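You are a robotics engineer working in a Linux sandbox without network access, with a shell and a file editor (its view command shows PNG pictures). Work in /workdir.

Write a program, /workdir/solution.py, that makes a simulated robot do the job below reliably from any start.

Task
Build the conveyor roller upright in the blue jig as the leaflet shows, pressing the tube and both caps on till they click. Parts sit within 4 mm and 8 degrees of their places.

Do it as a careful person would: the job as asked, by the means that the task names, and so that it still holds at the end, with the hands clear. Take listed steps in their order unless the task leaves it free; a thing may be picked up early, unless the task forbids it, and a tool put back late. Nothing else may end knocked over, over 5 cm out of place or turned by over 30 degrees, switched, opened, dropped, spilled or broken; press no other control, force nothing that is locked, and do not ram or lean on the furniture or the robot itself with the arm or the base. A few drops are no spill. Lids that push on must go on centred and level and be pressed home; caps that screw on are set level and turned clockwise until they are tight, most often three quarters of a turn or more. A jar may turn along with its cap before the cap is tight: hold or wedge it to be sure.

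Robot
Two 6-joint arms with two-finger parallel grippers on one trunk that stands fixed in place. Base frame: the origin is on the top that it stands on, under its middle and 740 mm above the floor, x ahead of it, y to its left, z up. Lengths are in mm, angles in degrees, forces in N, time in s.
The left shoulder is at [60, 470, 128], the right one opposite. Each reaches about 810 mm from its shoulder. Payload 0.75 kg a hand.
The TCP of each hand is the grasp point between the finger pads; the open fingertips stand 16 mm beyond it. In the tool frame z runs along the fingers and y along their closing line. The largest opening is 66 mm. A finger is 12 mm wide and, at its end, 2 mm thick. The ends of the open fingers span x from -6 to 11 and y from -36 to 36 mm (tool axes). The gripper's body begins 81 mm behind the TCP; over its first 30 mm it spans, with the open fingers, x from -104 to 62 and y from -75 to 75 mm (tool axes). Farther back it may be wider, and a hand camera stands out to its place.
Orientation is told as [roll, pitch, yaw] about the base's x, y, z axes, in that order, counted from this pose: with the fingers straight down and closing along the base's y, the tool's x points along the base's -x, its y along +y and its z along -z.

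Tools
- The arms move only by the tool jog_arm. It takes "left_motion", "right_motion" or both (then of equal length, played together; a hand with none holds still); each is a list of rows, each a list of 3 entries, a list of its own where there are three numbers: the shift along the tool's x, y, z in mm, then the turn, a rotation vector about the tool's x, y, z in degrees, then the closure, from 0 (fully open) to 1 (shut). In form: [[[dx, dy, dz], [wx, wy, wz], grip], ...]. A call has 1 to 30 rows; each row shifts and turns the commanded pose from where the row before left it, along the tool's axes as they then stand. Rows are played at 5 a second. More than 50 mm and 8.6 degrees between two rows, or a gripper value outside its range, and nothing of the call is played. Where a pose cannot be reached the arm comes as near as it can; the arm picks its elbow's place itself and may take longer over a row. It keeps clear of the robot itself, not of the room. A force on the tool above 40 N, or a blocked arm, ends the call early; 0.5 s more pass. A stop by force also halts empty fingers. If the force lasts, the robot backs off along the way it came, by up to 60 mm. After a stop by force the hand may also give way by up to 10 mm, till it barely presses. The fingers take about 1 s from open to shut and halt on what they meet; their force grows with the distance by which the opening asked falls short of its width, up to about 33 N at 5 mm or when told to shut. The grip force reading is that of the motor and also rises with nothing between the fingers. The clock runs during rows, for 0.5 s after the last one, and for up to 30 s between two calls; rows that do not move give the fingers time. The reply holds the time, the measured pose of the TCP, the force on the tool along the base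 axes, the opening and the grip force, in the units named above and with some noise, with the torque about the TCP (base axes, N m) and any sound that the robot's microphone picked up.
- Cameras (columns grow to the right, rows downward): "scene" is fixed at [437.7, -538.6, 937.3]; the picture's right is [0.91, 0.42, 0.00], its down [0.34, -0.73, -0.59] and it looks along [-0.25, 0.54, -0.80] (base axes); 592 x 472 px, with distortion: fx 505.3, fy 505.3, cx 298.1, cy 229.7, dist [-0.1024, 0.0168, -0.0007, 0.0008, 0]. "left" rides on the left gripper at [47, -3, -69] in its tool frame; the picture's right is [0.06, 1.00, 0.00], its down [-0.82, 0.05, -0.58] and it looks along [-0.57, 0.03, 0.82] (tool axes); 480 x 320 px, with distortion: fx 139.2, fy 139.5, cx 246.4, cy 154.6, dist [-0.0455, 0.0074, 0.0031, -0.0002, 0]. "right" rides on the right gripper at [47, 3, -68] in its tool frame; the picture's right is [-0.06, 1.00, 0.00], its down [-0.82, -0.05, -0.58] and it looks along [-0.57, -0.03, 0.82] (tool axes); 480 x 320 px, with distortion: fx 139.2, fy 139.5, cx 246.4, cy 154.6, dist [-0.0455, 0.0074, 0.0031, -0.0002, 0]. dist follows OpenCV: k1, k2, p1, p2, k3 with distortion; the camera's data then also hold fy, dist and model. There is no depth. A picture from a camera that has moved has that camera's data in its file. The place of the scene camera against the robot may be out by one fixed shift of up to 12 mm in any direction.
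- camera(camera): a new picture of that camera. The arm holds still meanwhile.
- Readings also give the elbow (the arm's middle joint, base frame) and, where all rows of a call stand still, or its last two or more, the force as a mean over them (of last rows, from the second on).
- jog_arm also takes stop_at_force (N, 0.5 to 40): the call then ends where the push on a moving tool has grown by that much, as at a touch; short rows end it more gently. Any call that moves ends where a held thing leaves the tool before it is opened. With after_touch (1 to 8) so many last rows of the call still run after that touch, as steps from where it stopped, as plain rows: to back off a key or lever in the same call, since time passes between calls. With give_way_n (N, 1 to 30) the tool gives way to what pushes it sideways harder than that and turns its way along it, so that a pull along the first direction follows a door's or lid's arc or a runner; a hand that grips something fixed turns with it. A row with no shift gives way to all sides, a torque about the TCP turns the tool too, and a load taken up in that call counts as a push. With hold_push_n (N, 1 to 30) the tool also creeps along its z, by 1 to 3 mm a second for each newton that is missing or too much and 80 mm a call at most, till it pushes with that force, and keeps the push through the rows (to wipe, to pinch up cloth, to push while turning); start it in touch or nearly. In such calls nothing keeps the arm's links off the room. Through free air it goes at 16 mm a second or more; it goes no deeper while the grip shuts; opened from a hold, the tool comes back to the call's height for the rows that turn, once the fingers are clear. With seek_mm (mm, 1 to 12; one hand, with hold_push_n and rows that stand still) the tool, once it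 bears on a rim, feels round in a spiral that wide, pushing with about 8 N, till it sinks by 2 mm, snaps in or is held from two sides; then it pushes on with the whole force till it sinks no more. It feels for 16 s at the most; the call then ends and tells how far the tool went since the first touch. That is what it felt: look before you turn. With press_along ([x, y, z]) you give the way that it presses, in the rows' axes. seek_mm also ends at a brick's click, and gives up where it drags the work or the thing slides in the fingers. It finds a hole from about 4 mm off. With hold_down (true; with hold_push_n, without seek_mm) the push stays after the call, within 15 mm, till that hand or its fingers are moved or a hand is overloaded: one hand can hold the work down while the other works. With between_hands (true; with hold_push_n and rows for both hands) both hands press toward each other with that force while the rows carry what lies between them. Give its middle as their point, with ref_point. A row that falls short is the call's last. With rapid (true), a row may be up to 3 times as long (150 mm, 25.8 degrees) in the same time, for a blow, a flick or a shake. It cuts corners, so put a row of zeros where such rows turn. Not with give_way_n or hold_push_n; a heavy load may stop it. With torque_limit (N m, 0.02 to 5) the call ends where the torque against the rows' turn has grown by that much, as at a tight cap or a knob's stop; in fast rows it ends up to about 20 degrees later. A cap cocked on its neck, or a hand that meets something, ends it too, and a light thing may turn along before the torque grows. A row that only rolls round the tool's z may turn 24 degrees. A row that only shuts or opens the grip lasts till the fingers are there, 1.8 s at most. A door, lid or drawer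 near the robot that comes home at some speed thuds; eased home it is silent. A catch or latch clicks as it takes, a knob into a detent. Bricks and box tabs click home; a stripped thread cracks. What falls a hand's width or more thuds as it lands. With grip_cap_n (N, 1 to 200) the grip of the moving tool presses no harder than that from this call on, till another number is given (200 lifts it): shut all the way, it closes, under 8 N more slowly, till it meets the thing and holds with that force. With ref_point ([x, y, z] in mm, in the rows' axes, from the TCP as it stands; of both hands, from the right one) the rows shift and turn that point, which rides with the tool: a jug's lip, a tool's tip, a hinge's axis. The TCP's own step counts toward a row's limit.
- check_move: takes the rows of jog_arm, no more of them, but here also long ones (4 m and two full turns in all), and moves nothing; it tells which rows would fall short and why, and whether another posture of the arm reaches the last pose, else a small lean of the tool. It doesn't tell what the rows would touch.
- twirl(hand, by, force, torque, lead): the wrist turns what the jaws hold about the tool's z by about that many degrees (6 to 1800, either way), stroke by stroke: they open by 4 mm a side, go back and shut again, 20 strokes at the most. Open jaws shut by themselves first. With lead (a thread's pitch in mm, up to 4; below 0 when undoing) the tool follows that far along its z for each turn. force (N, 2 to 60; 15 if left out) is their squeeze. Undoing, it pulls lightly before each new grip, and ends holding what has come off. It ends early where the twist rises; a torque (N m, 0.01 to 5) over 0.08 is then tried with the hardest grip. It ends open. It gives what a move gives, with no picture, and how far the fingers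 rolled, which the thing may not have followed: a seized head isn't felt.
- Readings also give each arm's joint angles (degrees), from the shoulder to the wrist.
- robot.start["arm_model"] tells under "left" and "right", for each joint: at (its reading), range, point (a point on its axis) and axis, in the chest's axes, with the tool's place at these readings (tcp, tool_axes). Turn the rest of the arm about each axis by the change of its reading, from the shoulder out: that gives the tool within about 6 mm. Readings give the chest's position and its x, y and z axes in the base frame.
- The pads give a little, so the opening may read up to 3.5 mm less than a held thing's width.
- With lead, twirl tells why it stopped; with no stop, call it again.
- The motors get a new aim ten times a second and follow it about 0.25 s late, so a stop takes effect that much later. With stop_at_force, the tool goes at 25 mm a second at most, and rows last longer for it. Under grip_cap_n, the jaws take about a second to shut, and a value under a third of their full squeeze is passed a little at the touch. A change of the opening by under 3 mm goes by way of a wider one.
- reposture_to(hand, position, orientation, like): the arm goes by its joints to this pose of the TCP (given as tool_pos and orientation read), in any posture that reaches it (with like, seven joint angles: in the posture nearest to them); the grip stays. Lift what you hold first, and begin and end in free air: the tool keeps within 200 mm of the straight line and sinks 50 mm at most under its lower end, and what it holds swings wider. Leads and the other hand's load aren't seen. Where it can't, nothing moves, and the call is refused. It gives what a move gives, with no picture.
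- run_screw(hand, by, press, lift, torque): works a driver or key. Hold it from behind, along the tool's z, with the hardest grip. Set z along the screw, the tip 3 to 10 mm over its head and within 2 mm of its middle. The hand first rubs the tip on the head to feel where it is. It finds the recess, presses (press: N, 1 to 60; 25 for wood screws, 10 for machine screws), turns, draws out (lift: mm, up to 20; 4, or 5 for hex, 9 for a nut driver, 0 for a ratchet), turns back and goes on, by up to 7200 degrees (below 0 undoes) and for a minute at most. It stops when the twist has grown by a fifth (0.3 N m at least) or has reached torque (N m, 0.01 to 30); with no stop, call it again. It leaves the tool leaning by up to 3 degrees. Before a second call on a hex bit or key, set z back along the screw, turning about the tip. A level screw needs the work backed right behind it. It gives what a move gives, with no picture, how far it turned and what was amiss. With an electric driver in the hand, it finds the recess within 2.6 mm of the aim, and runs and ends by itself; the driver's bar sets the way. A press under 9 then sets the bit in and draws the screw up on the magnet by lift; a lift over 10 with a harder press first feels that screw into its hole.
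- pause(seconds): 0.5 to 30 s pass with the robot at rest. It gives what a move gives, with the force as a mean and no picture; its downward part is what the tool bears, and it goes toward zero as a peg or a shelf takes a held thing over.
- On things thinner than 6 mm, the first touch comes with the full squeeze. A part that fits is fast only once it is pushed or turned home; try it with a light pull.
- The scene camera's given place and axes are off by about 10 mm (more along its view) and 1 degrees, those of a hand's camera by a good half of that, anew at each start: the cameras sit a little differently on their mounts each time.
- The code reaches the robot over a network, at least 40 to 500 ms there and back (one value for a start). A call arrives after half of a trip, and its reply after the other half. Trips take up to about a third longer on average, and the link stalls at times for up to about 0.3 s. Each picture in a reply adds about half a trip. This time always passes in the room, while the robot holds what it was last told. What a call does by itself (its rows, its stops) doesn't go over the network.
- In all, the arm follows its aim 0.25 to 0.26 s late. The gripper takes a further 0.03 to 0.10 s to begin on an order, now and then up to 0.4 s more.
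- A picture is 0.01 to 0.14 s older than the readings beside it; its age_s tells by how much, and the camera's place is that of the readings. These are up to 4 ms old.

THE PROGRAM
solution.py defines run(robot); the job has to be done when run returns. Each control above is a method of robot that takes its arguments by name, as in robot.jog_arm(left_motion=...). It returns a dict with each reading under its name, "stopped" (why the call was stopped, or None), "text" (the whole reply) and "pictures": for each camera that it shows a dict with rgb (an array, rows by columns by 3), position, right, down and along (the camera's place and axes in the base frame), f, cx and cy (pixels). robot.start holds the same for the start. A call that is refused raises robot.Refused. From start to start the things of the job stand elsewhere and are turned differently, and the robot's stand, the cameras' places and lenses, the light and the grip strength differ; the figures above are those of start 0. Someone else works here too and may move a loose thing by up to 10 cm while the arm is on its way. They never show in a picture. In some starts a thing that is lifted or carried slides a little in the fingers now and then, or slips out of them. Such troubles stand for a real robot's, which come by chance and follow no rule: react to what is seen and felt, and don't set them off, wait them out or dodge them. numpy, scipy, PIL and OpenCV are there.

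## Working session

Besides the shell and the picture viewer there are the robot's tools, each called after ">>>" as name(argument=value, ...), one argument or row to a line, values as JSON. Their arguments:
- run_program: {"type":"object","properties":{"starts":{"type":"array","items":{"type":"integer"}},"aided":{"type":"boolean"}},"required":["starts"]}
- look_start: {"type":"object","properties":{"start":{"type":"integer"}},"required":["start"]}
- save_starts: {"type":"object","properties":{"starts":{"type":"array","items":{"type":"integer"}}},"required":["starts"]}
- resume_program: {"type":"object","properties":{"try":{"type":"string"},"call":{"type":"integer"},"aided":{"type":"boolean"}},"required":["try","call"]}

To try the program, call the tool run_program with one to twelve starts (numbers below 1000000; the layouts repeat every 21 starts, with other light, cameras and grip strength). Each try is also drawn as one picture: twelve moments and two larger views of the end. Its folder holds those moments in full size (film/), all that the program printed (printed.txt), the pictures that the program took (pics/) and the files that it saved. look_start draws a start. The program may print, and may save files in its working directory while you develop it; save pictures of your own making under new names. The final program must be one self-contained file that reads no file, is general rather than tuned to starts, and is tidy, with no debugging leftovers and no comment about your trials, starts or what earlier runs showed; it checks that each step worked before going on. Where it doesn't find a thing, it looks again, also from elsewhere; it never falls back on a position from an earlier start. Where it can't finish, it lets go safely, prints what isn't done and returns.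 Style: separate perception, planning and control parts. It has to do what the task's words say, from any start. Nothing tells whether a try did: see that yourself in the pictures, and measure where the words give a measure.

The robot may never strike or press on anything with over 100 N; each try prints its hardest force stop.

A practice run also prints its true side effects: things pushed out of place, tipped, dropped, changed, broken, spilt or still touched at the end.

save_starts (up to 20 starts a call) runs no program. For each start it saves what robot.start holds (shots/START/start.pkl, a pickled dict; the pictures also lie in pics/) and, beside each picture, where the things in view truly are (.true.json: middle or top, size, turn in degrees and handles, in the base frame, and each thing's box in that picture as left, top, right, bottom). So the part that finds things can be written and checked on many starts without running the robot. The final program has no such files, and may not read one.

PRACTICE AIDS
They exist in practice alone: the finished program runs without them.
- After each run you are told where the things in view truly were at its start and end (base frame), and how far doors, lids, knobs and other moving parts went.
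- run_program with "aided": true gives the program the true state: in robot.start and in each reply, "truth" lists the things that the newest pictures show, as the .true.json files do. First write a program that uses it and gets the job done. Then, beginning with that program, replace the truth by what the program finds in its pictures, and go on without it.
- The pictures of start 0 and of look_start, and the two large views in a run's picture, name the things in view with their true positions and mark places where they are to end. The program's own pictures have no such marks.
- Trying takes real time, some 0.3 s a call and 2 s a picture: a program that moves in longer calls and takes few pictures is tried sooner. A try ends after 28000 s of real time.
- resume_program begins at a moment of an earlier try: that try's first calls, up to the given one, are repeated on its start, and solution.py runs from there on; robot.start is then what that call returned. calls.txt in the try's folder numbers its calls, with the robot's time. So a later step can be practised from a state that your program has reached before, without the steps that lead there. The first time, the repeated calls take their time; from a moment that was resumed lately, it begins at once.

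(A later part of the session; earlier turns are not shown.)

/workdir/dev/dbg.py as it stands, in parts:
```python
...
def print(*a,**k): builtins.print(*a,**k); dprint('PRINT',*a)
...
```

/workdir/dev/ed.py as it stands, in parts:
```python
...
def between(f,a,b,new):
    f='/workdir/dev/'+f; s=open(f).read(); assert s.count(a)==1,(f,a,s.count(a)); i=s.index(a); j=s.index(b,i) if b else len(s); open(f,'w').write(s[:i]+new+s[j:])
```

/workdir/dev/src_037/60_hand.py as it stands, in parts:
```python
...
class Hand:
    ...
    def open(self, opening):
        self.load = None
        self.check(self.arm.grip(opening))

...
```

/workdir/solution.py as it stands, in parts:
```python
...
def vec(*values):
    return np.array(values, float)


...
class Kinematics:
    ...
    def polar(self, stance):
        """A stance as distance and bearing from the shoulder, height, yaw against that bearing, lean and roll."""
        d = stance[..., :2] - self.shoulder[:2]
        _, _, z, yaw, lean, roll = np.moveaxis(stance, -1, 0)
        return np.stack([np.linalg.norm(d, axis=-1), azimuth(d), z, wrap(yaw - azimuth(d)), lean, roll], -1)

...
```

```bash
cd /workdir/runs; for s in 90 91; do echo "#### $s"; n=$(grep -n "== fetch yellow" 039_start$s/debug.txt | head -1 | cut -d: -f1); m=$(grep -n "== deliver yellow" 039_start$s/debug.txt | head -1 | cut -d: -f1); sed -n "${n},${m}p" 039_start$s/debug.txt | cut -c1-200; done
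```

```text
#### 90
== fetch yellow cap left real 442 truth ([50.0, -103.0, 14.0], 0)
  plan ('left', 4.8, array([  51.9, -105.6,   35.5,  -15. ,    0. ,    0. ]), True) pose [  49.  -104.8    0. ] [0. 0. 1.]
   grip 66.0 -> 66.0 0.1
      follow t247.9 c202 p [231.3 201.2 300.1] err [-1.   2.   0.1] [-0.2 -0.3 -0.3] F [-4.4  5.9 -5.1] w 66.0
      follow t252.7 c203 p [ 52.3  39.2 298.8] err [-1.7 -0.8 -1.2] [ 0.5 -0.2 -0.2] F [ 0.1 10.3 -7.6] w 66.0
      follow t255.5 c204 p [  51.8 -105.7  110.6] err [-0.1 -0.1  0.1] [0.1 0.3 0.1] F [-0.4 16.1 -3.3] w 66.0
  pic36 target True d [-3.3 11.1  5.3] yaw -0.0 dskew [ 1.  -1.5 -0. ] own [] sup [61] [226] skew [-2.7 -1.2 -2.7] base [ 45.7 -93.7   5.3]
  pic36 target True d [-12.1  17.1   4.9] yaw -0.0 dskew [-1.   4.7 -0. ] own [] sup [55] [219] skew [-2.7 -1.2 -2.7] base [ 45.7 -93.7   5.3]
 - grasp None
      grasp t258.0 c206 p [ 48.3 -94.3  49.6] err [-0.3  0.2 -8.4] [0.2 0.1 0.1] F [ -0.2 -16.    0.4] w 66.0
  pic37 target True d [ 2.3 -3.5 -0.4] yaw -0.0 dskew [ 0.8 -1.   0.1] own [] sup [65] [221] skew [-1.9 -2.2 -2.6] base [ 48.  -97.2   4.9]
  pic37 target True d [ 2.4 -3.6 -0.4] yaw -0.0 dskew [ 0.9 -1.4  0. ] own [] sup [67] [221] skew [-1.9 -2.2 -2.6] base [ 48.  -97.2   4.9]
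      settle t259.6 c208 p [ 52.4 -97.1  58.5] err [1.5 0.9 0.9] [-0.3 -0.3  0.1] F [-0.7 15.  -2.8] w 66.0
      lower t260.4 c209 p [ 51.3 -99.2  49.7] err [ 0.4 -1.2  0.3] [-0.1  0.  -0.1] F [-0.1 -1.5  2.7] w 66.0
      lower t261.1 c210 p [ 50.8 -98.9  45. ] err [-0.1 -0.9  4.6] [-0.2 -0.  -0.1] F [ 0.1 -6.3  2.4] w 66.0
PRINT Trying again: the fingers can't get down to the yellow cap.
      relax t262.0 c211 p [ 51.2 -97.8  44.4] err [ 0.4  1.1 -0.6] [ 0.4 -0.1 -0.1] F [-0.5  8.7 -2.5] w 66.0
   grip 66.0 -> 66.0 0.0
      rise t264.5 c213 p [ 51.6 -97.1 133.4] err [ 0.4  0.8 -1.3] [ 0.4 -0.1 -0. ] F [ 0.1 15.1 -3.5] w 66.0
== fetch yellow cap left real 464 truth ([50.0, -103.0, 14.0], 0)
  plan ('left', 9.4, array([ 49.4, -94.7,  35.6, -15. ,  -5. ,   0. ]), True) pose [ 45.7 -93.7   0. ] [ 0. -0.  1.]
   grip 66.0 -> 66.0 0.0
      follow t267.8 c215 p [ 50.6 -94.  107. ] err [ 1.2  0.7 -3.6] [ 0.4  0.2 -0.2] F [  0.7 -19.1   1.6] w 66.0
  pic38 target True d [-0.4  0.4  7.3] yaw -0.0 dskew [ 0.1 -1.  -0. ] own [] sup [62] [221] skew [-3.5 -0.8 -2.7] base [ 45.3 -93.4   7.3]
  pic38 target True d [ 2.1 -1.1  7.6] yaw -0.0 dskew [ 0.6 -2.9 -0. ] own [] sup [61] [224] skew [-3.5 -0.8 -2.7] base [ 45.3 -93.4   7.3]
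 - grasp None
      grasp t270.0 c217 p [ 48.4 -93.   58.7] err [-0.6  1.3 -1.4] [ 0.4 -0.  -0. ] F [  0.5 -16.9   0.6] w 66.0
  pic39 target True d [ 2.5 -4.4 -0.9] yaw -0.0 dskew [ 1.2 -1.3  0. ] own [] sup [77] [227] skew [-2.4 -2.1 -2.6] base [ 47.8 -97.8   6.4]
      settle t271.0 c219 p [ 52.2 -98.7  58.5] err [ 0.8  0.1 -0.7] [ 0.1 -0.1  0.1] F [-0.2 16.6 -2. ] w 66.0
      lower t271.8 c220 p [ 51.2 -99.9  53.6] err [-0.2 -1.1  3.4] [-0.1  0.2 -0.3] F [ 0.3 -4.8  2.8] w 66.0
      lower t272.5 c221 p [ 51.5 -99.3  44.1] err [ 0.1 -0.5  2.1] [-0.   0.1 -0.1] F [ 0.  -8.8  2.1] w 66.0
  pic40 target True d [ 0.5 -0.6 -0.2] yaw -0.0 dskew [ 0.3 -0.3 -0.1] own [] sup [81] [221] skew [-2.1 -2.4 -2.7] base [ 48.3 -98.4   6.2]
      settle t273.5 c223 p [ 51.8 -99.5  43.2] err [-0.2 -0.1  1.4] [-0.3 -0.1 -0. ] F [-0.8 15.7 -1.2] w 66.0
      settle t274.3 c224 p [  51.6 -100.2   43.7] err [-0.4 -0.8  1.9] [-0.4 -0.1 -0. ] F [-1.4 15.6 -1.5] w 66.0
      settle t275.0 c225 p [ 52.7 -98.8  43.2] err [0.7 0.6 1.4] [ 0.3 -0.1 -0.1] F [0.3 2.9 0.2] w 66.0
      settle t275.8 c226 p [ 52.4 -97.4  35.6] err [ 0.4  2.  -6.2] [0.5 0.  0.1] F [  0.6 -15.7   0.7] w 66.0
      settle t276.6 c227 p [ 52.2 -95.9  37.2] err [ 0.2  3.5 -4.6] [0.9 0.1 0. ] F [ 0.3  4.8 -4. ] w 66.0
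      settle t277.3 c228 p [ 52.4 -98.2  40.2] err [ 0.4  1.2 -1.6] [ 0.3 -0.1 -0. ] F [ 0.3  9.  -3.5] w 66.0
      relax t278.1 c229 p [ 52.6 -98.7  40.6] err [ 0.2 -0.5  0.4] [-0.1 -0.2 -0. ] F [  1.  -10.2   1.7] w 66.0
   grip 0 -> 34.7 33.3
      lift t280.2 c231 p [ 52.1 -98.7  47.7] err [ 0.1 -0.7 -0.2] [-0.1  0.  -0.1] F [ 0.4  3.8 -4.2] w 34.7 foot [ 47.9 -97.5  13.3]
      lift t281.6 c232 p [ 51.7 -98.8  85.1] err [-0.3 -0.8  0.2] [-0.1 -0.2  0.3] F [-0.2  9.  -5.1] w 34.7 foot [ 47.6 -97.6  50.7]
  pic41 load True (array([-1. , -0. , -0.6, -0.7,  0.4, -0.1]), 82, 194) [81] H [ 0.5  0.2 34. ] slant -4.4 truth ([50.0, -103.0, 60.0], 0)
== deliver yellow cap left real 485 truth ([50.0, -103.0, 60.0], 0)
#### 91
== fetch yellow cap left real 457 truth ([67.0, -59.0, 14.0], 0)
  plan ('left', 6.8, array([ 69. , -63. ,  35.6, -75. , -10. ,   0. ]), True) pose [ 67.8 -58.6   0. ] [0. 0. 1.]
   grip 66.0 -> 66.1 0.1
      follow t319.2 c183 p [238.5 273.1 247.3] err [-0.6  2.2  4.2] [-0.4 -0.4  0. ] F [ 3.9 -3.2  3.2] w 66.1
      follow t324.4 c184 p [ 70.4 -62.8 188.1] err [ 1.4  0.2 -1.9] [0.8 0.1 0.1] F [-0.6 12.2 -4.6] w 66.1
      follow t327.8 c185 p [ 70.7 -62.  109.2] err [ 1.7  1.  -1.4] [-0.3 -0.  -0.1] F [-0.3 17.1 -4.8] w 66.1
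  pic34 target True d [-0.6 -2.5 -0.1] yaw 0.0 dskew [-0.3  0.3 -0. ] own [] sup [56] [220] skew [ 0.3  0.7 -1.1] base [ 64.4 -59.4  -0.1]
  pic34 target True d [-0.5 -2.4 -0.1] yaw -0.0 dskew [-0.4  0.3 -0. ] own [] sup [57] [219] skew [ 0.3  0.7 -1.1] base [ 64.4 -59.4  -0.1]
 - grasp None
      grasp t331.2 c187 p [ 65.4 -63.6  47.7] err [-0.2  0.1 -5. ] [ 0.7 -0.2  0.1] F [-0.2 -3.3  2.6] w 66.1
  pic35 target True d [-0.1 -0.5  0. ] yaw -0.0 dskew [ 0.1 -0.  -0. ] own [] sup [74] [220] skew [ 0.4  0.7 -1.1] base [ 64.3 -59.9  -0.1]
      settle t333.5 c189 p [ 64.2 -62.2  44.8] err [-1.3  2.1 -7.9] [1.  0.1 0.1] F [ 0.5 -8.3 -1.7] w 66.1
      settle t334.6 c190 p [ 66.8 -66.   52.2] err [ 1.3 -1.7 -0.5] [-0.  -0.  -0.3] F [-0.7 -2.2 -2.9] w 66.1
      lower t335.8 c191 p [ 66.5 -66.   48.9] err [ 1.  -1.7  5.1] [-0.8 -0.   0.1] F [ -0.7 -16.6   0. ] w 66.1
PRINT Trying again: the fingers can't get down to the yellow cap.
      relax t337.1 c192 p [ 66.3 -66.   48.6] err [-0.2  0.  -0.3] [-0.1 -0.   0. ] F [ 0.3 -7.7 -0.5] w 66.1
   grip 66.0 -> 66.1 0.0
      rise t340.5 c194 p [ 66.4 -63.4 138.3] err [ 0.1  2.5 -0.3] [-0.1 -0.1  0.3] F [-0.5 15.1 -3.7] w 66.1
== fetch yellow cap left real 481 truth ([67.0, -59.0, 14.0], 0)
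  plan ('left', 9.9, array([ 69.5, -60.7,  35.5, -15. , -15. ,   0. ]), True) pose [ 64.4 -59.4   0. ] [ 0. -0.  1.]
   grip 66.0 -> 66.1 0.0
      follow t345.3 c196 p [ 65.8 -62.  142.7] err [-0.5  1.4  4.1] [-0.3 -0.1  0.4] F [ -0.6 -11.9   1.5] w 66.1
      follow t346.4 c197 p [ 69.7 -60.2 132. ] err [0.2 0.5 2. ] [-0.2 -0.  -0.2] F [-1.  -3.6  2.6] w 66.1
      follow t351.9 c198 p [ 70.5 -60.2 108.4] err [ 1.   0.5 -2.1] [-0.  -0.1 -0.1] F [  1.8 -12.   -0.1] w 66.1
  pic36 target True d [ 2.  -0.2 -0.2] yaw 0.0 dskew [-0.5 -0.2 -0.1] own [] sup [56] [206] skew [ 0.1  0.4 -1.1] base [ 64.5 -60.2  -0.2]
  pic36 target True d [ 2.4  0.2 -0.3] yaw 0.0 dskew [-0.8 -0.4 -0. ] own [] sup [59] [211] skew [ 0.1  0.4 -1.1] base [ 64.5 -60.2  -0.2]
 - grasp None
      grasp t355.1 c200 p [ 69.2 -62.8  55.4] err [-0.4 -1.3  2.9] [-0.2  0.1  0.1] F [-0.1 -3.1  3.3] w 66.1
  pic37 target True d [0.1 0.1 0.2] yaw 0.0 dskew [-0.1 -0.3 -0. ] own [] sup [82] [211] skew [-0.   0.1 -1.2] base [ 64.7 -60.1   0. ]
      lower t357.1 c202 p [ 69.4 -62.1  46.5] err [-0.3 -0.6  1.1] [-0.2 -0.2 -0.1] F [ 0.7 -3.   2.2] w 66.1
      lower t358.4 c203 p [ 70.8 -61.5  35.2] err [ 1.1 -0.  -0.3] [ 0.   0.2 -0.1] F [-0.4 -4.3  2.3] w 66.1
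  pic38 target True d [-0.2  0.  -0.9] yaw -0.0 dskew [ 0. -0. -0.] own [] sup [80] [207] skew [-0.   0.1 -1.2] base [ 64.4 -60.1  -0.9]
      settle t360.4 c205 p [ 69.5 -60.6  30.1] err [ 0.   0.8 -4.5] [ 0.2 -0.1  0.4] F [  1.5 -10.3   0.4] w 66.1
      settle t361.6 c206 p [ 69.5 -61.8  34.6] err [ 0.  -0.4 -0. ] [ 0. -0.  0.] F [-0.2  4.4 -2.9] w 66.1
      relax t362.8 c207 p [ 69.7 -63.   35.1] err [ 0.2 -1.2  0.5] [-0.3 -0.  -0. ] F [ 1.1 -8.   1.3] w 66.1
   grip 0 -> 34.7 21.8
      lift t366.2 c209 p [ 69.3 -60.9  38. ] err [-0.4  2.  -5. ] [ 0.5  0.1 -0.1] F [ 0.2  2.7 -5.1] w 34.7 foot [ 63.6 -59.1   2.1]
      lift t368.2 c210 p [ 69.3 -63.4  82.8] err [-0.4 -0.5  2.8] [-0.1 -0.1  0.3] F [ 0.6  1.6 -4.4] w 34.7 foot [ 63.6 -62.   46.8]
  pic39 load True (array([-0. , -0.1, -0.2,  0.2,  0.3,  0.1]), 84, 186) [82] H [-3.5 -0.1 36.1] slant -14.6 truth ([66.0, -61.0, 62.0], 0)
== deliver yellow cap left real 509 truth ([66.0, -61.0, 62.0], 0)
```

```bash
cd /workdir/runs; grep -n "==\|!!\|PRINT" 039_start92/debug.txt | cut -c1-160; grep -n "==\|!!\|PRINT" 039_start88/debug.txt | cut -c1-160 | tail -14
```

```text
21:== fetch spindle left real 98 truth ([70.0, -310.0, 104.0], 0)
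54:== deliver spindle right real 165 truth ([70.0, -309.0, 197.0], 0)
92:== inspect spindle right real 244 truth ([124.0, -9.0, 110.0], 1)
94:== fetch pulley right real 246 truth ([159.0, -162.0, 23.0], 0)
113:== deliver pulley right real 278 truth ([158.0, -162.0, 68.0], 0)
151:== inspect pulley right real 344 truth ([125.0, -10.0, 65.0], 0)
153:== fetch tube right real 346 truth ([247.0, 108.0, 50.0], 0)
172:== deliver tube left real 380 truth ([248.0, 107.0, 96.0], 0)
224:   !! jog_arm call 190 t 275.1 stopped None heard snap
230:== fetch yellow cap left real 460 truth ([43.0, 154.0, 14.0], 0)
248:== deliver yellow cap left real 485 truth ([43.0, 154.0, 60.0], 0)
298:   !! jog_arm call 251 t 348.8 stopped None heard snap, pop
304:== inspect yellow cap left real 573 truth ([125.0, -10.0, 175.0], 0)
306:== press_again tube left real 576 truth ([125.0, -10.0, 125.0], 0)
307:PRINT A latch is open; pressing the tube again.
308:== look_over_stack tube left real 576 truth ([125.0, -10.0, 125.0], 0)
333:   !! jog_arm call 280 t 393.1 stopped None heard snap
339:== fetch red cap right real 621 truth ([120.0, -248.0, 10.0], 0)
360:== deliver red cap right real 643 truth ([120.0, -248.0, 57.0], 0)
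393:   !! jog_arm call 329 t 451.6 stopped None heard snap
399:PRINT The roller is built.
216:   !! jog_arm call 184 t 250.7 stopped None heard snap
222:== fetch yellow cap left real 415 truth ([150.0, -88.0, 14.0], 0)
242:== deliver yellow cap left real 441 truth ([149.0, -87.0, 57.0], 0)
285:   !! jog_arm call 240 t 315.9 stopped None heard snap
291:== fetch red cap left real 506 truth ([164.0, 116.0, 10.0], 0)
302:PRINT Trying again: the camera doesn't show what was expected.
306:== fetch red cap left real 522 truth ([138.0, 68.0, 10.0], 0)
313:PRINT Trying again: the red cap isn't where it was.
317:== search red cap left real 532 truth ([138.0, 68.0, 10.0], 0)
324:== examine red cap left real 554 truth ([138.0, 68.0, 10.0], 0)
349:== fetch red cap right real 567 truth ([138.0, 68.0, 10.0], 0)
374:== deliver red cap left real 596 truth ([139.0, 69.0, 55.0], 1)
403:   !! jog_arm call 328 t 451.6 stopped None heard snap
409:PRINT The roller is built.
```

```bash
cd /workdir/dev; timeout 500 python t40.py > /tmp/before.txt; python - <<'EOF'
from ed import *
between('src/40_plan.py','''    def route(self, start, goal''','''        counts = (14, 22, 12)''','''    def ways(self, start, goal, loaded):
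        """Ways from one stance to another, each as four polar stances: over the top, and with a load also going up late."""
        ends, ways = self.kin.polar(np.array([start, goal])), []
        for height in (0, 130, 190, 250, 300, 340):
            for radius in (900, 500, 430, 360, 290):
                vias = np.c_[ends[:, 0].clip(max=radius), ends[:, 1], ends[:, 2].clip(min=height)]
                ways += [[ends[0], *np.c_[vias, angles], ends[1]] for angles in (ends[:, 3:], [(0, 10, 0)] * 2)]
        if loaded:
            for height in ends[0, 2] + vec(0, 20, 50, 80):
                for via in np.linspace(*ends, 9)[:-1]:
                    ways += [[ends[0], np.r_[via[:2], height, angles], np.r_[via[:2], ends[1, 2], angles], ends[1]]
                             for angles in (via[3:], ends[1, 3:])]
        return np.unique(ways, axis=0)

    def route(self, start, goal, opening, bodies, load=None):
        """Legs (arrays of stances) from one stance to another that keep clear of things, or None."""
        ways = self.ways(start, goal, load is not None)
''')
EOF
timeout 500 python t40.py > /tmp/after.txt; diff <(head -21 /tmp/before.txt) <(head -21 /tmp/after.txt) && echo "same routes"; ./mk.sh; cp -r src src_040; cp ../solution.py clean_040.py; grep -n "open(\|pickle\|truth\|debug\|TODO" ../solution.py | grep -v "\.open(\|def open" ; sed -n 1,20p ../solution.py; awk 'length>135' ../solution.py | wc -l; ls ../runs | grep -c "start10[12][0-9]"
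```

```text
same routes
2280 ../solution.py
from collections import namedtuple
from copy import copy
from itertools import islice

import cv2
import numpy as np
from scipy.linalg import block_diag
from scipy.optimize import least_squares
from scipy.spatial.transform import Rotation

# ---------------------------------------------------------------------------------------------
# Geometry (mm and degrees throughout)
# ---------------------------------------------------------------------------------------------

UP = np.array([0.0, 0.0, 1.0])
FINGERS_DOWN = np.diag([-1.0, 1.0, -1.0])


def vec(*values):
    return np.array(values, float)
0
4
```

>>> run_program(
  starts=[1012,1013,1014,1015,1016,1017,1018,1019,1020,1021,1022,1023],
)

```text
start 1012: the program ran to its end; ended at 372 s after 305 calls; force stops 0; side effects: none; picture: runs/040_start1012/film.png
truly, at the start (base frame, mm): steel spindle middle [488.0, 375.0, 104.0], turned -135.0 degrees; black drive pulley middle [404.0, 356.0, 23.0], turned -106.0 degrees; roller tube middle [317.0, 281.0, 50.0], turned -1.0 degrees; yellow bearing cap middle [150.0, -88.0, 14.0], turned 149.0 degrees; red spindle cap middle [164.0, 116.0, 10.0], turned 71.0 degrees; leaflet middle [471.0, -4.0, 133.0], turned -136.0 degrees
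truly, at the end (base frame, mm): steel spindle middle [237.0, 201.0, 110.0], turned 179.0 degrees; black drive pulley middle [236.0, 201.0, 65.0], turned 133.0 degrees; roller tube middle [236.0, 201.0, 124.0], turned -47.0 degrees; yellow bearing cap middle [236.0, 201.0, 174.0], turned 149.0 degrees; red spindle cap middle [237.0, 201.0, 201.0], turned 133.0 degrees
Trying again: the camera doesn't show what was expected.
The roller is built.

start 1013: the program ran to its end; ended at 402 s after 312 calls; force stops 0; side effects: none; picture: runs/040_start1013/film.png
truly, at the start (base frame, mm): steel spindle middle [488.0, 375.0, 104.0], turned -135.0 degrees; black drive pulley middle [561.0, 285.0, 23.0], turned 26.0 degrees; roller tube middle [142.0, 50.0, 50.0], turned 138.0 degrees; yellow bearing cap middle [34.0, -152.0, 14.0], turned 59.0 degrees; red spindle cap middle [210.0, 329.0, 10.0], turned -132.0 degrees
truly, at the end (base frame, mm): steel spindle middle [237.0, 201.0, 110.0], turned 179.0 degrees; black drive pulley middle [237.0, 201.0, 65.0], turned -24.0 degrees; roller tube middle [237.0, 201.0, 124.0], turned 153.0 degrees; yellow bearing cap middle [237.0, 201.0, 174.0], turned 89.0 degrees; red spindle cap middle [237.0, 201.0, 201.0], turned 152.0 degrees
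Trying again: the camera doesn't show what was expected.
The roller is built.

start 1014: the program ran to its end; ended at 401 s after 301 calls; force stops 0; side effects: none; picture: runs/040_start1014/film.png
truly, at the start (base frame, mm): steel spindle middle [488.0, 375.0, 104.0], turned -135.0 degrees; black drive pulley middle [250.0, 319.0, 23.0], turned -23.0 degrees; roller tube middle [106.0, 121.0, 50.0], turned -108.0 degrees; yellow bearing cap middle [50.0, -103.0, 14.0], turned -10.0 degrees; red spindle cap middle [367.0, 216.0, 10.0], turned 69.0 degrees; leaflet middle [485.0, 46.0, 133.0], turned -137.0 degrees
truly, at the end (base frame, mm): steel spindle middle [237.0, 202.0, 110.0], turned -173.0 degrees; black drive pulley middle [237.0, 201.0, 65.0], turned -37.0 degrees; roller tube middle [237.0, 201.0, 124.0], turned -78.0 degrees; yellow bearing cap middle [237.0, 201.0, 174.0], turned -56.0 degrees; red spindle cap middle [237.0, 202.0, 201.0], turned 16.0 degrees
Trying again: the camera doesn't show what was expected.
The roller is built.

start 1015: the program ran to its end; ended at 614 s after 439 calls; force stops 0; side effects: none; picture: runs/040_start1015/film.png
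truly, at the start (base frame, mm): steel spindle middle [488.0, 445.0, 104.0], turned -135.0 degrees; black drive pulley middle [431.0, 349.0, 23.0], turned 53.0 degrees; roller tube middle [51.0, 106.0, 50.0], turned -136.0 degrees; yellow bearing cap middle [67.0, -59.0, 14.0], turned -142.0 degrees; red spindle cap middle [354.0, 220.0, 10.0], turned -132.0 degrees
truly, at the end (base frame, mm): steel spindle middle [237.0, 272.0, 110.0], turned 176.0 degrees; black drive pulley middle [236.0, 272.0, 65.0], turned 124.0 degrees; roller tube middle [236.0, 272.0, 124.0], turned -104.0 degrees; yellow bearing cap middle [236.0, 272.0, 174.0], turned -117.0 degrees; red spindle cap middle [237.0, 272.0, 201.0], turned -175.0 degrees
Trying again: the pulley left the fingers.
Trying again: the pulley isn't where it was.
Trying again: the tube left the fingers.
The roller is built.

start 1016: the program ran to its end; ended at 438 s after 297 calls; force stops 0; side effects: none; picture: runs/040_start1016/film.png
truly, at the start (base frame, mm): steel spindle middle [70.0, -310.0, 104.0], turned 90.0 degrees; black drive pulley middle [159.0, -162.0, 23.0], turned -141.0 degrees; roller tube middle [247.0, 108.0, 50.0], turned 150.0 degrees; yellow bearing cap middle [43.0, 154.0, 14.0], turned 66.0 degrees; red spindle cap middle [120.0, -248.0, 10.0], turned -102.0 degrees
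truly, at the end (base frame, mm): steel spindle middle [125.0, -9.0, 110.0], turned 107.0 degrees; black drive pulley middle [125.0, -9.0, 65.0], turned -120.0 degrees; roller tube middle [125.0, -9.0, 124.0], turned 135.0 degrees; yellow bearing cap middle [125.0, -9.0, 174.0], turned 84.0 degrees; red spindle cap middle [124.0, -9.0, 201.0], turned -87.0 degrees
The roller is built.

start 1017: the program ran to its end; ended at 761 s after 418 calls; force stops 0; side effects: none; picture: runs/040_start1017/film.png
truly, at the start (base frame, mm): steel spindle middle [488.0, 375.0, 104.0], turned -135.0 degrees; black drive pulley middle [374.0, 260.0, 23.0], turned 62.0 degrees; roller tube middle [163.0, 81.0, 50.0], turned 4.0 degrees; yellow bearing cap middle [24.0, 151.0, 14.0], turned -26.0 degrees; red spindle cap middle [526.0, 150.0, 10.0], turned -95.0 degrees; leaflet middle [320.0, -63.0, 133.0], turned -130.0 degrees
truly, at the end (base frame, mm): steel spindle middle [237.0, 201.0, 110.0], turned 177.0 degrees; black drive pulley middle [237.0, 201.0, 65.0], turned 141.0 degrees; roller tube middle [237.0, 201.0, 124.0], turned 17.0 degrees; yellow bearing cap middle [237.0, 201.0, 174.0], turned 6.0 degrees; red spindle cap middle [237.0, 201.0, 201.0], turned 160.0 degrees
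Trying again: the pulley left the fingers.
The roller is built.

start 1018: the program ran to its end; ended at 409 s after 319 calls; force stops 0; side effects: none; picture: runs/040_start1018/film.png
truly, at the start (base frame, mm): steel spindle middle [20.0, -260.0, 104.0], turned 90.0 degrees; black drive pulley middle [198.0, -160.0, 23.0], turned 55.0 degrees; roller tube middle [198.0, 203.0, 50.0], turned -84.0 degrees; yellow bearing cap middle [218.0, 284.0, 14.0], turned -94.0 degrees; red spindle cap middle [100.0, -139.0, 10.0], turned 59.0 degrees
truly, at the end (base frame, mm): steel spindle middle [75.0, 40.0, 110.0], turned 78.0 degrees; black drive pulley middle [75.0, 40.0, 65.0], turned 115.0 degrees; roller tube middle [75.0, 40.0, 124.0], turned -118.0 degrees; yellow bearing cap middle [75.0, 40.0, 174.0], turned -138.0 degrees; red spindle cap middle [75.0, 40.0, 201.0], turned 90.0 degrees
Trying again: the camera doesn't show what was expected.
The roller is built.

start 1019: the program ran to its end; ended at 2471 s after 1107 calls; force stops 0; side effects: roller bearing on the floor; picture: runs/040_start1019/film.png
truly, at the start (base frame, mm): steel spindle middle [70.0, -310.0, 104.0], turned 90.0 degrees; black drive pulley middle [80.0, -209.0, 23.0], turned -19.0 degrees; roller tube middle [233.0, 184.0, 50.0], turned 57.0 degrees; yellow bearing cap middle [45.0, 299.0, 14.0], turned -48.0 degrees; red spindle cap middle [116.0, 128.0, 10.0], turned 124.0 degrees
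truly, at the end (base frame, mm): steel spindle middle [125.0, -11.0, 110.0], turned 78.0 degrees; black drive pulley middle [125.0, -10.0, 65.0], turned -30.0 degrees; roller tube middle [125.0, -10.0, 124.0], turned 47.0 degrees; red spindle cap middle [116.0, 128.0, 10.0], turned 124.0 degrees
Trying again: the yellow cap left the fingers.
Trying again: the yellow cap isn't where it was.
Trying again: the yellow cap isn't where it was.
Trying again: the yellow cap isn't where it was.
Trying again: the yellow cap isn't where it seemed to be.
Trying again: the yellow cap isn't where it seemed to be.
Trying again: the yellow cap isn't where it was.
Trying again: the camera doesn't show what was expected.
Trying again: the yellow cap isn't where it seemed to be.
Trying again: the camera doesn't show what was expected.
Trying again: the yellow cap isn't where it was.
Trying again: the camera doesn't show what was expected.
Trying again: the yellow cap isn't where it seemed to be.
Trying again: the yellow cap isn't where it was.
Trying again: the yellow cap isn't where it seemed to be.
Trying again: the camera doesn't show what was expected.
Trying again: the camera doesn't show what was expected.
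Giving up, as the yellow cap couldn't be mounted. Not mounted: yellow cap, red cap.

start 1020: the program ran to its end; ended at 323 s after 279 calls; force stops 0; side effects: none; picture: runs/040_start1020/film.png
truly, at the start (base frame, mm): steel spindle middle [488.0, 445.0, 104.0], turned -135.0 degrees; black drive pulley middle [495.0, 346.0, 23.0], turned 3.0 degrees; roller tube middle [170.0, -54.0, 50.0], turned 39.0 degrees; yellow bearing cap middle [104.0, 212.0, 14.0], turned -79.0 degrees; red spindle cap middle [295.0, 171.0, 10.0], turned -143.0 degrees; leaflet middle [514.0, 132.0, 133.0], turned -134.0 degrees
truly, at the end (base frame, mm): steel spindle middle [237.0, 272.0, 110.0], turned -179.0 degrees; black drive pulley middle [237.0, 272.0, 65.0], turned -27.0 degrees; roller tube middle [237.0, 272.0, 124.0], turned 54.0 degrees; yellow bearing cap middle [237.0, 272.0, 174.0], turned -46.0 degrees; red spindle cap middle [238.0, 272.0, 201.0], turned -141.0 degrees; leaflet middle [514.0, 132.0, 133.0], turned -134.0 degrees
The roller is built.

start 1021: the program ran to its end; ended at 364 s after 286 calls; force stops 0; side effects: none; picture: runs/040_start1021/film.png
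truly, at the start (base frame, mm): steel spindle middle [70.0, -260.0, 104.0], turned 90.0 degrees; black drive pulley middle [119.0, -182.0, 23.0], turned -21.0 degrees; roller tube middle [325.0, 128.0, 50.0], turned -24.0 degrees; yellow bearing cap middle [231.0, 207.0, 14.0], turned -3.0 degrees; red spindle cap middle [221.0, -167.0, 10.0], turned -131.0 degrees
truly, at the end (base frame, mm): steel spindle middle [125.0, 40.0, 110.0], turned 95.0 degrees; black drive pulley middle [125.0, 40.0, 65.0], turned -4.0 degrees; roller tube middle [125.0, 40.0, 124.0], turned -64.0 degrees; yellow bearing cap middle [125.0, 40.0, 174.0], turned -17.0 degrees; red spindle cap middle [125.0, 40.0, 201.0], turned -111.0 degrees
The roller is built.

start 1022: the program ran to its end; ended at 403 s after 287 calls; force stops 0; side effects: none; picture: runs/040_start1022/film.png
truly, at the start (base frame, mm): steel spindle middle [20.0, -260.0, 104.0], turned 90.0 degrees; black drive pulley middle [190.0, -151.0, 23.0], turned 113.0 degrees; roller tube middle [161.0, 117.0, 50.0], turned 109.0 degrees; yellow bearing cap middle [28.0, 226.0, 14.0], turned 106.0 degrees; red spindle cap middle [64.0, -60.0, 10.0], turned 15.0 degrees
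truly, at the end (base frame, mm): steel spindle middle [75.0, 40.0, 110.0], turned 75.0 degrees; black drive pulley middle [75.0, 40.0, 65.0], turned 90.0 degrees; roller tube middle [75.0, 40.0, 124.0], turned 102.0 degrees; yellow bearing cap middle [75.0, 40.0, 174.0], turned 116.0 degrees; red spindle cap middle [75.0, 40.0, 201.0], turned 16.0 degrees
The roller is built.

start 1023: the program ran to its end; ended at 342 s after 280 calls; force stops 0; side effects: none; picture: runs/040_start1023/film.png
truly, at the start (base frame, mm): steel spindle middle [488.0, 375.0, 104.0], turned -135.0 degrees; black drive pulley middle [334.0, 315.0, 23.0], turned -123.0 degrees; roller tube middle [148.0, -25.0, 50.0], turned 149.0 degrees; yellow bearing cap middle [92.0, 244.0, 14.0], turned 32.0 degrees; red spindle cap middle [128.0, 73.0, 10.0], turned 178.0 degrees; leaflet middle [459.0, 92.0, 133.0], turned -131.0 degrees
truly, at the end (base frame, mm): steel spindle middle [237.0, 202.0, 110.0], turned 176.0 degrees; black drive pulley middle [236.0, 202.0, 65.0], turned -153.0 degrees; roller tube middle [236.0, 202.0, 124.0], turned 164.0 degrees; yellow bearing cap middle [236.0, 202.0, 174.0], turned 65.0 degrees; red spindle cap middle [237.0, 202.0, 201.0], turned -168.0 degrees
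The roller is built.
```

View /workdir/runs/040_start1019/film.png

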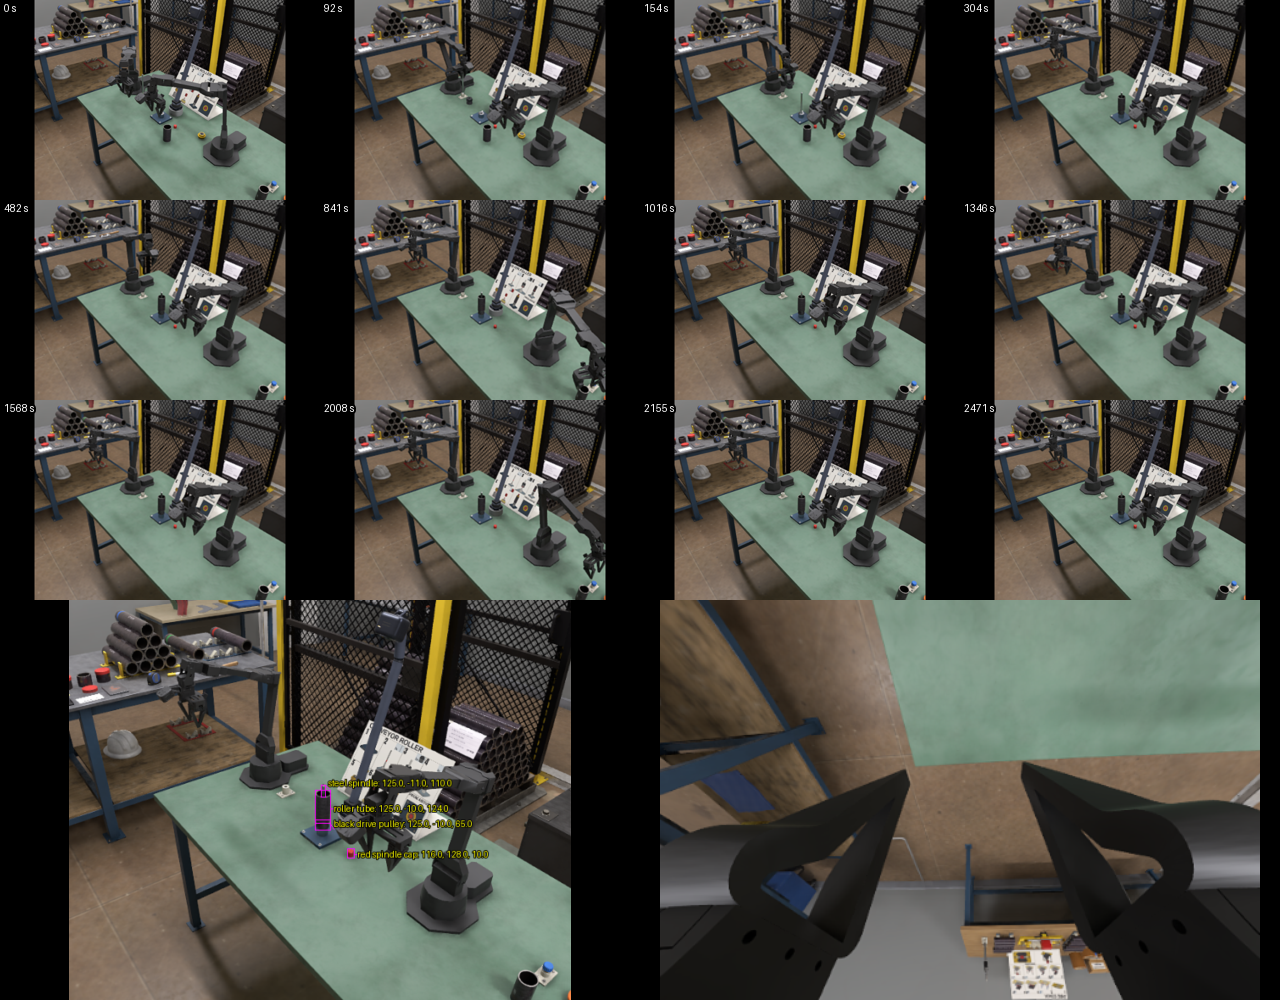

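```bash
cd /workdir/runs; head -3 040_start1019/calls.txt | cut -c1-300; grep -n "left the tool" 040_start*/calls.txt | cut -c1-330; ls 040_start1019/pics | wc -l; grep -n "SLIP" -B8 -A6 036_start74/debug.txt | cut -c1-220
```

```text
1 1.0 s jog_arm
2 2.1 s jog_arm
3 8.6 s jog_arm
758
247-      relax t259.0 c209 p [ 37.7 289.1  36.3] err [ 0.4  0.2 -0.7] [-0.   0.2 -0.1] F [-0.6  0.2 -2.5] w 66.1
248-   grip 0 -> 33.9 33.1
249-      lift t261.2 c211 p [ 38.4 288.3  45.8] err [ 0.7 -0.6  1.3] [-0.1 -0.3 -0.1] F [ 0.5 -1.1 -5.9] w 33.9 foot [ 36.2 292.2  10.2]
250-      lift t262.6 c212 p [ 38.5 289.5  80.3] err [ 0.8  0.6 -1.2] [-0.2  0.2 -0.3] F [-1.1 -0.7 -5.8] w 33.9 foot [ 36.1 293.3  44.7]
251-  pic37 load True (array([-0.3, -0. , -0.4,  0.3,  0.1,  0.1]), 85, 200) [90] H [-1.9 -0.1 35.5] slant -9.9 truth ([46.0, 299.0, 58.0], 0)
252-== deliver yellow cap left real 366 truth ([46.0, 299.0, 58.0], 0)
253-      follow t264.4 c214 p [ 38.8 287.8 128.6] err [ 0.3 -1.7 -1.4] [-0.2  0.3  0.1] F [ 1.  -1.  -4.8] w 33.9 foot [ 36.1 291.1  93.3]
254-      follow t269.3 c215 p [154.   48.3 267.8] err [ 1.8 -1.7 -3.3] [ 0.2  0.1 -0.4] F [-2.7  9.8 -6.4] w 33.9 foot [149.9  47.4 232.5]
255:   !!SLIP at [162.5, 4.1, 261.3] [344.1, -471.6, 342.0]
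256-   !! jog_arm call 216 t 270.9 stopped stopped in row 4 (left hand): the held thing left the tool; the commanded pose is now the measured one heard thud
257-   !! reposture_to call 217 t 271.8 stopped None heard thud, thud
258-PRINT Trying again: the yellow cap left the fingers.
259-      relax t274.2 c219 p [162.1   4.7 257.9] err [-0.4  0.1  0.3] [ 0.1  0.1 -0.1] F [-2.1  9.1 -5.4] w 0.0
260-   grip 66.0 -> 66.1 0.1
261-      rise t276.8 c221 p [162.5   4.2 257.6] err [0.  0.4 0.1] [ 0.1  0.  -0. ] F [-2.7  7.6 -5. ] w 66.1
```

```bash
cd /workdir/runs/040_start1019; awk '$2>250 && $2<335' calls.txt | tr '\n' ';'; echo; ls pics | grep json | sed -n 30,48p | tr '\n' ' '; echo; python - <<'EOF'
import json,glob
for f in sorted(glob.glob('pics/*.json'))[30:48]:
    d=json.load(open(f)); print(f,{k:d[k] for k in d if k in('position','time','age_s')})
EOF
ls film
```

```text
176 250.4 s jog_arm;177 251.2 s jog_arm;178 252.1 s jog_arm;179 253.0 s jog_arm;180 253.8 s jog_arm;181 254.7 s jog_arm;182 255.6 s jog_arm;183 256.6 s jog_arm;184 257.9 s jog_arm;185 259.6 s jog_arm;186 260.4 s reposture_to;187 262.4 s jog_arm;188 264.1 s jog_arm;189 269.0 s jog_arm;190 269.9 s jog_arm;191 270.1 s camera;192 272.8 s jog_arm;193 272.9 s camera;194 274.2 s jog_arm;195 275.1 s jog_arm;196 275.2 s camera;197 276.3 s jog_arm;198 277.9 s jog_arm;199 278.8 s jog_arm;200 280.3 s jog_arm;201 280.4 s camera;202 283.6 s jog_arm;203 288.5 s jog_arm;204 289.5 s jog_arm;205 290.4 s reposture_to;206 292.1 s jog_arm;207 292.9 s jog_arm;208 294.8 s jog_arm;209 295.7 s jog_arm;210 295.8 s camera;211 302.9 s jog_arm;212 303.8 s jog_arm;213 304.0 s camera;214 304.9 s jog_arm;215 305.1 s camera;216 309.0 s jog_arm;217 309.1 s camera;218 312.9 s jog_arm;219 313.1 s camera;220 314.8 s jog_arm;221 315.0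 s camera;222 321.6 s jog_arm;223 323.4 s jog_arm;224 323.7 s camera;225 327.5 s jog_arm;226 327.7 s camera;227 331.4 s jog_arm;228 331.6 s camera;229 333.4 s jog_arm;230 333.5 s camera;
1026_left.json 1028_scene.json 1030_left.json 1032_left.json 1034_left.json 1036_left.json 1039_right.json 1041_right.json 1043_right.json 1045_right.json 1048_left.json 104_right.json 1050_left.json 1052_left.json 1054_left.json 1057_right.json 1059_right.json 1061_right.json 1063_right.json 
pics/1028_scene.json {'position': [994.7, 1050.7, 1034.2], 'age_s': 0.07}
pics/1030_left.json {'position': [300.0, 467.7, 397.7], 'age_s': 0.024}
pics/1032_left.json {'position': [243.1, 315.0, 397.9], 'age_s': 0.027}
pics/1034_left.json {'position': [100.3, 232.2, 395.9], 'age_s': 0.044}
pics/1036_left.json {'position': [95.9, 330.6, 401.1], 'age_s': 0.049}
pics/1039_right.json {'position': [302.0, -467.4, 398.6], 'age_s': 0.045}
pics/1041_right.json {'position': [243.6, -313.1, 397.2], 'age_s': 0.049}
pics/1043_right.json {'position': [100.9, -230.0, 396.5], 'age_s': 0.018}
pics/1045_right.json {'position': [94.6, -329.7, 398.4], 'age_s': 0.047}
pics/1048_left.json {'position': [234.3, 164.6, 398.7], 'age_s': 0.027}
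pics/104_right.json {'position': [73.3, -272.4, 105.4], 'age_s': 0.049}
pics/1050_left.json {'position': [362.4, 291.0, 396.8], 'age_s': 0.021}
pics/1052_left.json {'position': [410.3, 466.2, 399.6], 'age_s': 0.024}
pics/1054_left.json {'position': [226.5, 560.3, 394.0], 'age_s': 0.027}
pics/1057_right.json {'position': [235.4, -160.7, 400.8], 'age_s': 0.026}
pics/1059_right.json {'position': [361.4, -289.3, 393.1], 'age_s': 0.042}
pics/1061_right.json {'position': [409.4, -467.0, 398.6], 'age_s': 0.046}
pics/1063_right.json {'position': [221.9, -558.7, 397.3], 'age_s': 0.039}
00_0s.png
01_92s.png
02_154s.png
03_304s.png
04_482s.png
05_841s.png
06_1016s.png
07_1346s.png
08_1568s.png
09_2008s.png
10_2155s.png
11_2471s.png
```

```bash
cd /workdir/runs/040_start1019; python - <<'EOF'
import json,glob
from PIL import Image
fs=['201_left','210_left','213_scene','215_left','217_left','219_left']
for f in fs:
    d=json.load(open(f'pics/{f}.json')); print(f,d['position'])
ims=[Image.open(f'pics/{f}.png').convert('RGB') for f in fs]
W=Image.new('RGB',(1776,900))
for i,im in enumerate(ims): W.paste(im.resize((592,int(im.height*592/im.width))),((i%3)*592,(i//3)*475))
W.save('/tmp/m.png')
EOF
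grep -o "thud[^\"]*" pics/*.json | head -3; cat /workdir/runs/036_start74/printed.txt | head -5
```

```text
Trying again: the yellow cap left the fingers.
Trying again: the yellow cap isn't where it was.
Trying again: the yellow cap isn't where it was.
Trying again: the camera doesn't show what was expected.
Trying again: the camera doesn't show what was expected.Traceback (most recent call last):
  File "<stdin>", line 5, in <module>
FileNotFoundError: [Errno 2] No such file or directory: 'pics/201_left.json'
```

View /tmp/m.png

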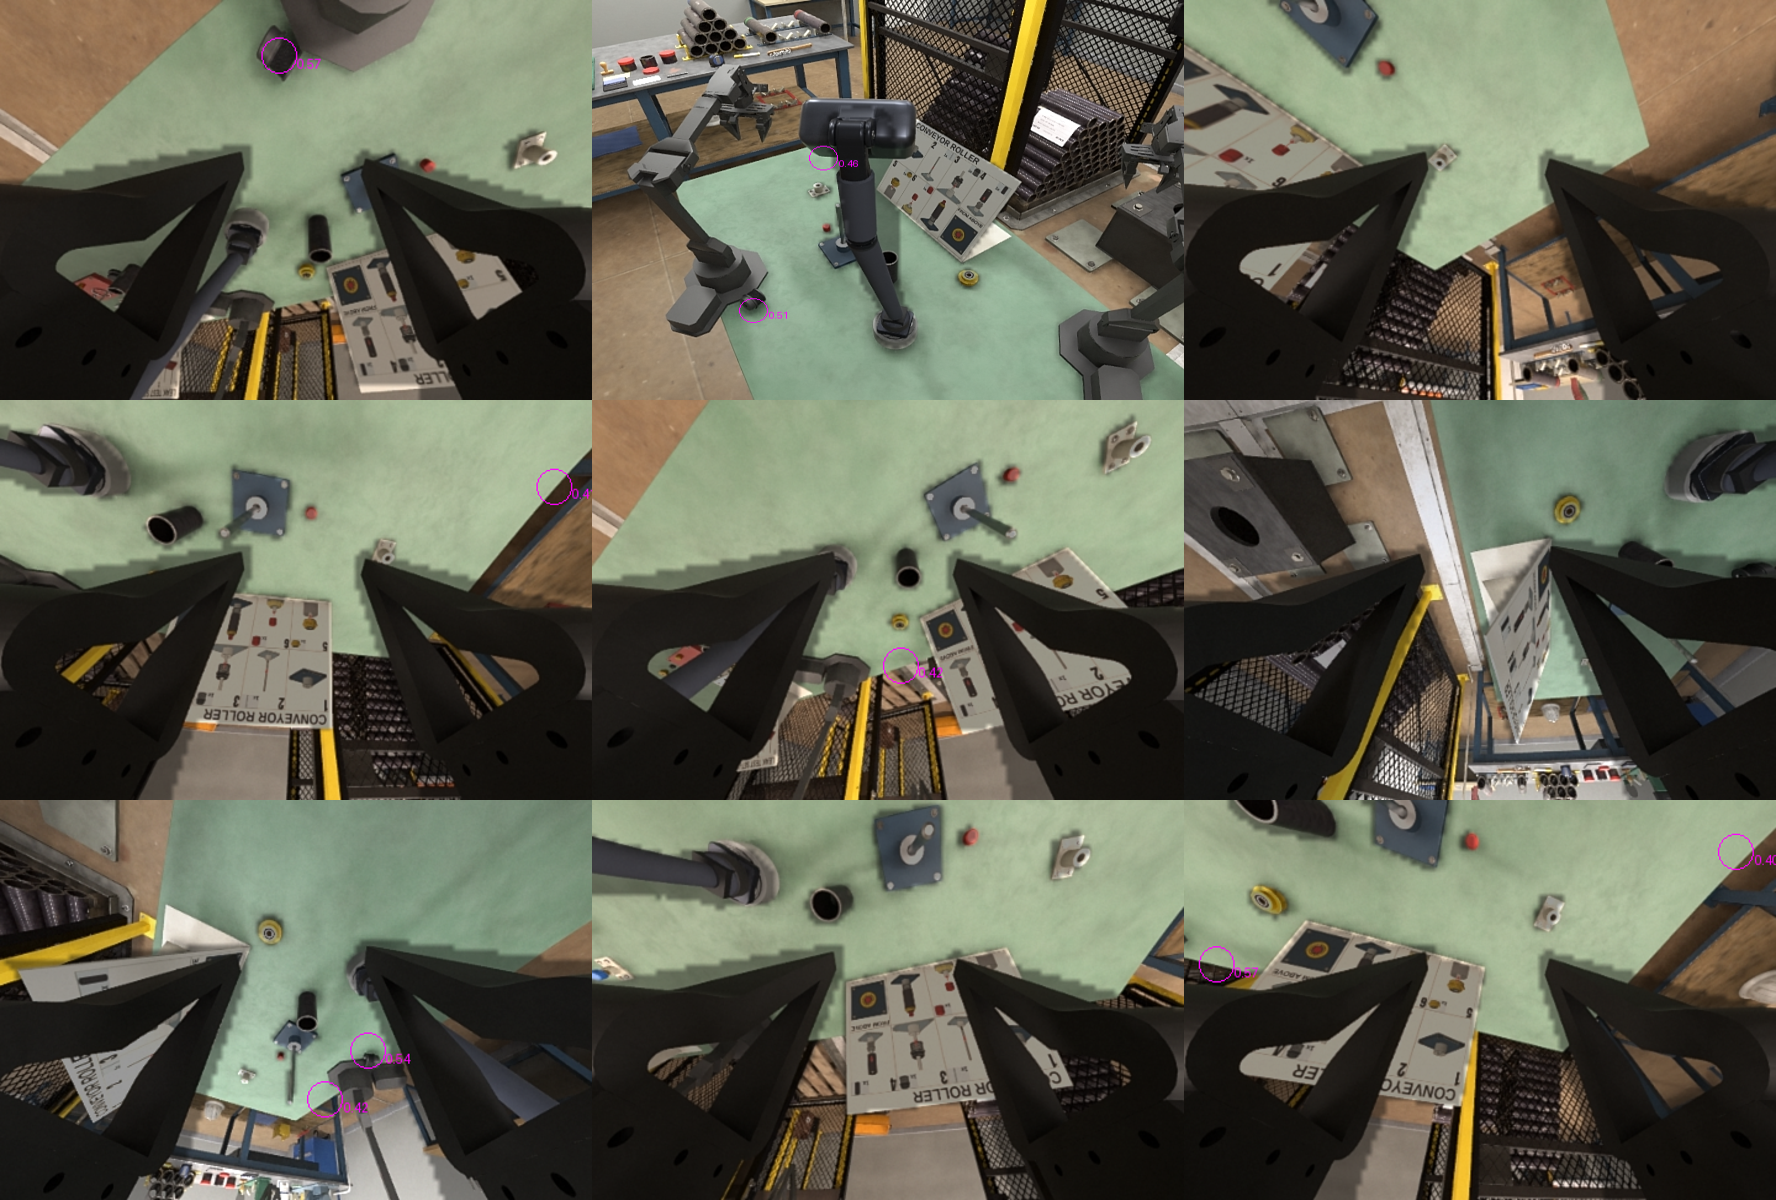

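```bash
cd /workdir/runs/040_start1019; rm -f /tmp/m.png; ls pics | grep json | sort -n | awk -F_ '$1>185 && $1<235' | tr '\n' ' '; python - <<'EOF'
import json,glob,os
from PIL import Image
fs=[f[:-5] for f in sorted(glob.glob('pics/*.json'),key=lambda f:int(os.path.basename(f).split('_')[0])) if 199<int(os.path.basename(f).split('_')[0])<223][:6]
print()
for f in fs: print(f,json.load(open(f+'.json'))['position'])
ims=[Image.open(f+'.png').convert('RGB') for f in fs]
W=Image.new('RGB',(1776,900))
for i,im in enumerate(ims): W.paste(im.resize((592,int(im.height*592/im.width))),((i%3)*592,(i//3)*475))
W.save('/tmp/m1019.png')
EOF
```

```text
194_left.json 219_left.json 222_left.json 225_left.json 230_left.json 
pics/219_left [19.4, 322.2, 184.0]
pics/222_left [14.5, 319.5, 126.9]
```

```bash
cd /workdir/runs/040_start1019; python - <<'EOF'
import json,glob,os
from PIL import Image
fs=[f[:-5] for f in sorted(glob.glob('pics/*.json'),key=lambda f:int(os.path.basename(f).split('_')[0])) if 228<int(os.path.basename(f).split('_')[0])<275][:6]
for f in fs: print(f,json.load(open(f+'.json'))['position'])
ims=[Image.open(f+'.png').convert('RGB') for f in fs]
W=Image.new('RGB',(1776,900))
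for i,im in enumerate(ims): W.paste(im.resize((592,int(im.height*592/im.width))),((i%3)*592,(i//3)*475))
W.save('/tmp/m1019.png')
EOF
```

```text
pics/230_left [18.4, 318.9, 157.8]
pics/240_left [124.7, 20.3, 336.3]
pics/244_scene [994.7, 1050.7, 1034.2]
pics/246_left [301.2, 469.3, 397.7]
pics/248_left [242.9, 312.0, 398.7]
pics/250_left [98.9, 229.1, 397.7]
```

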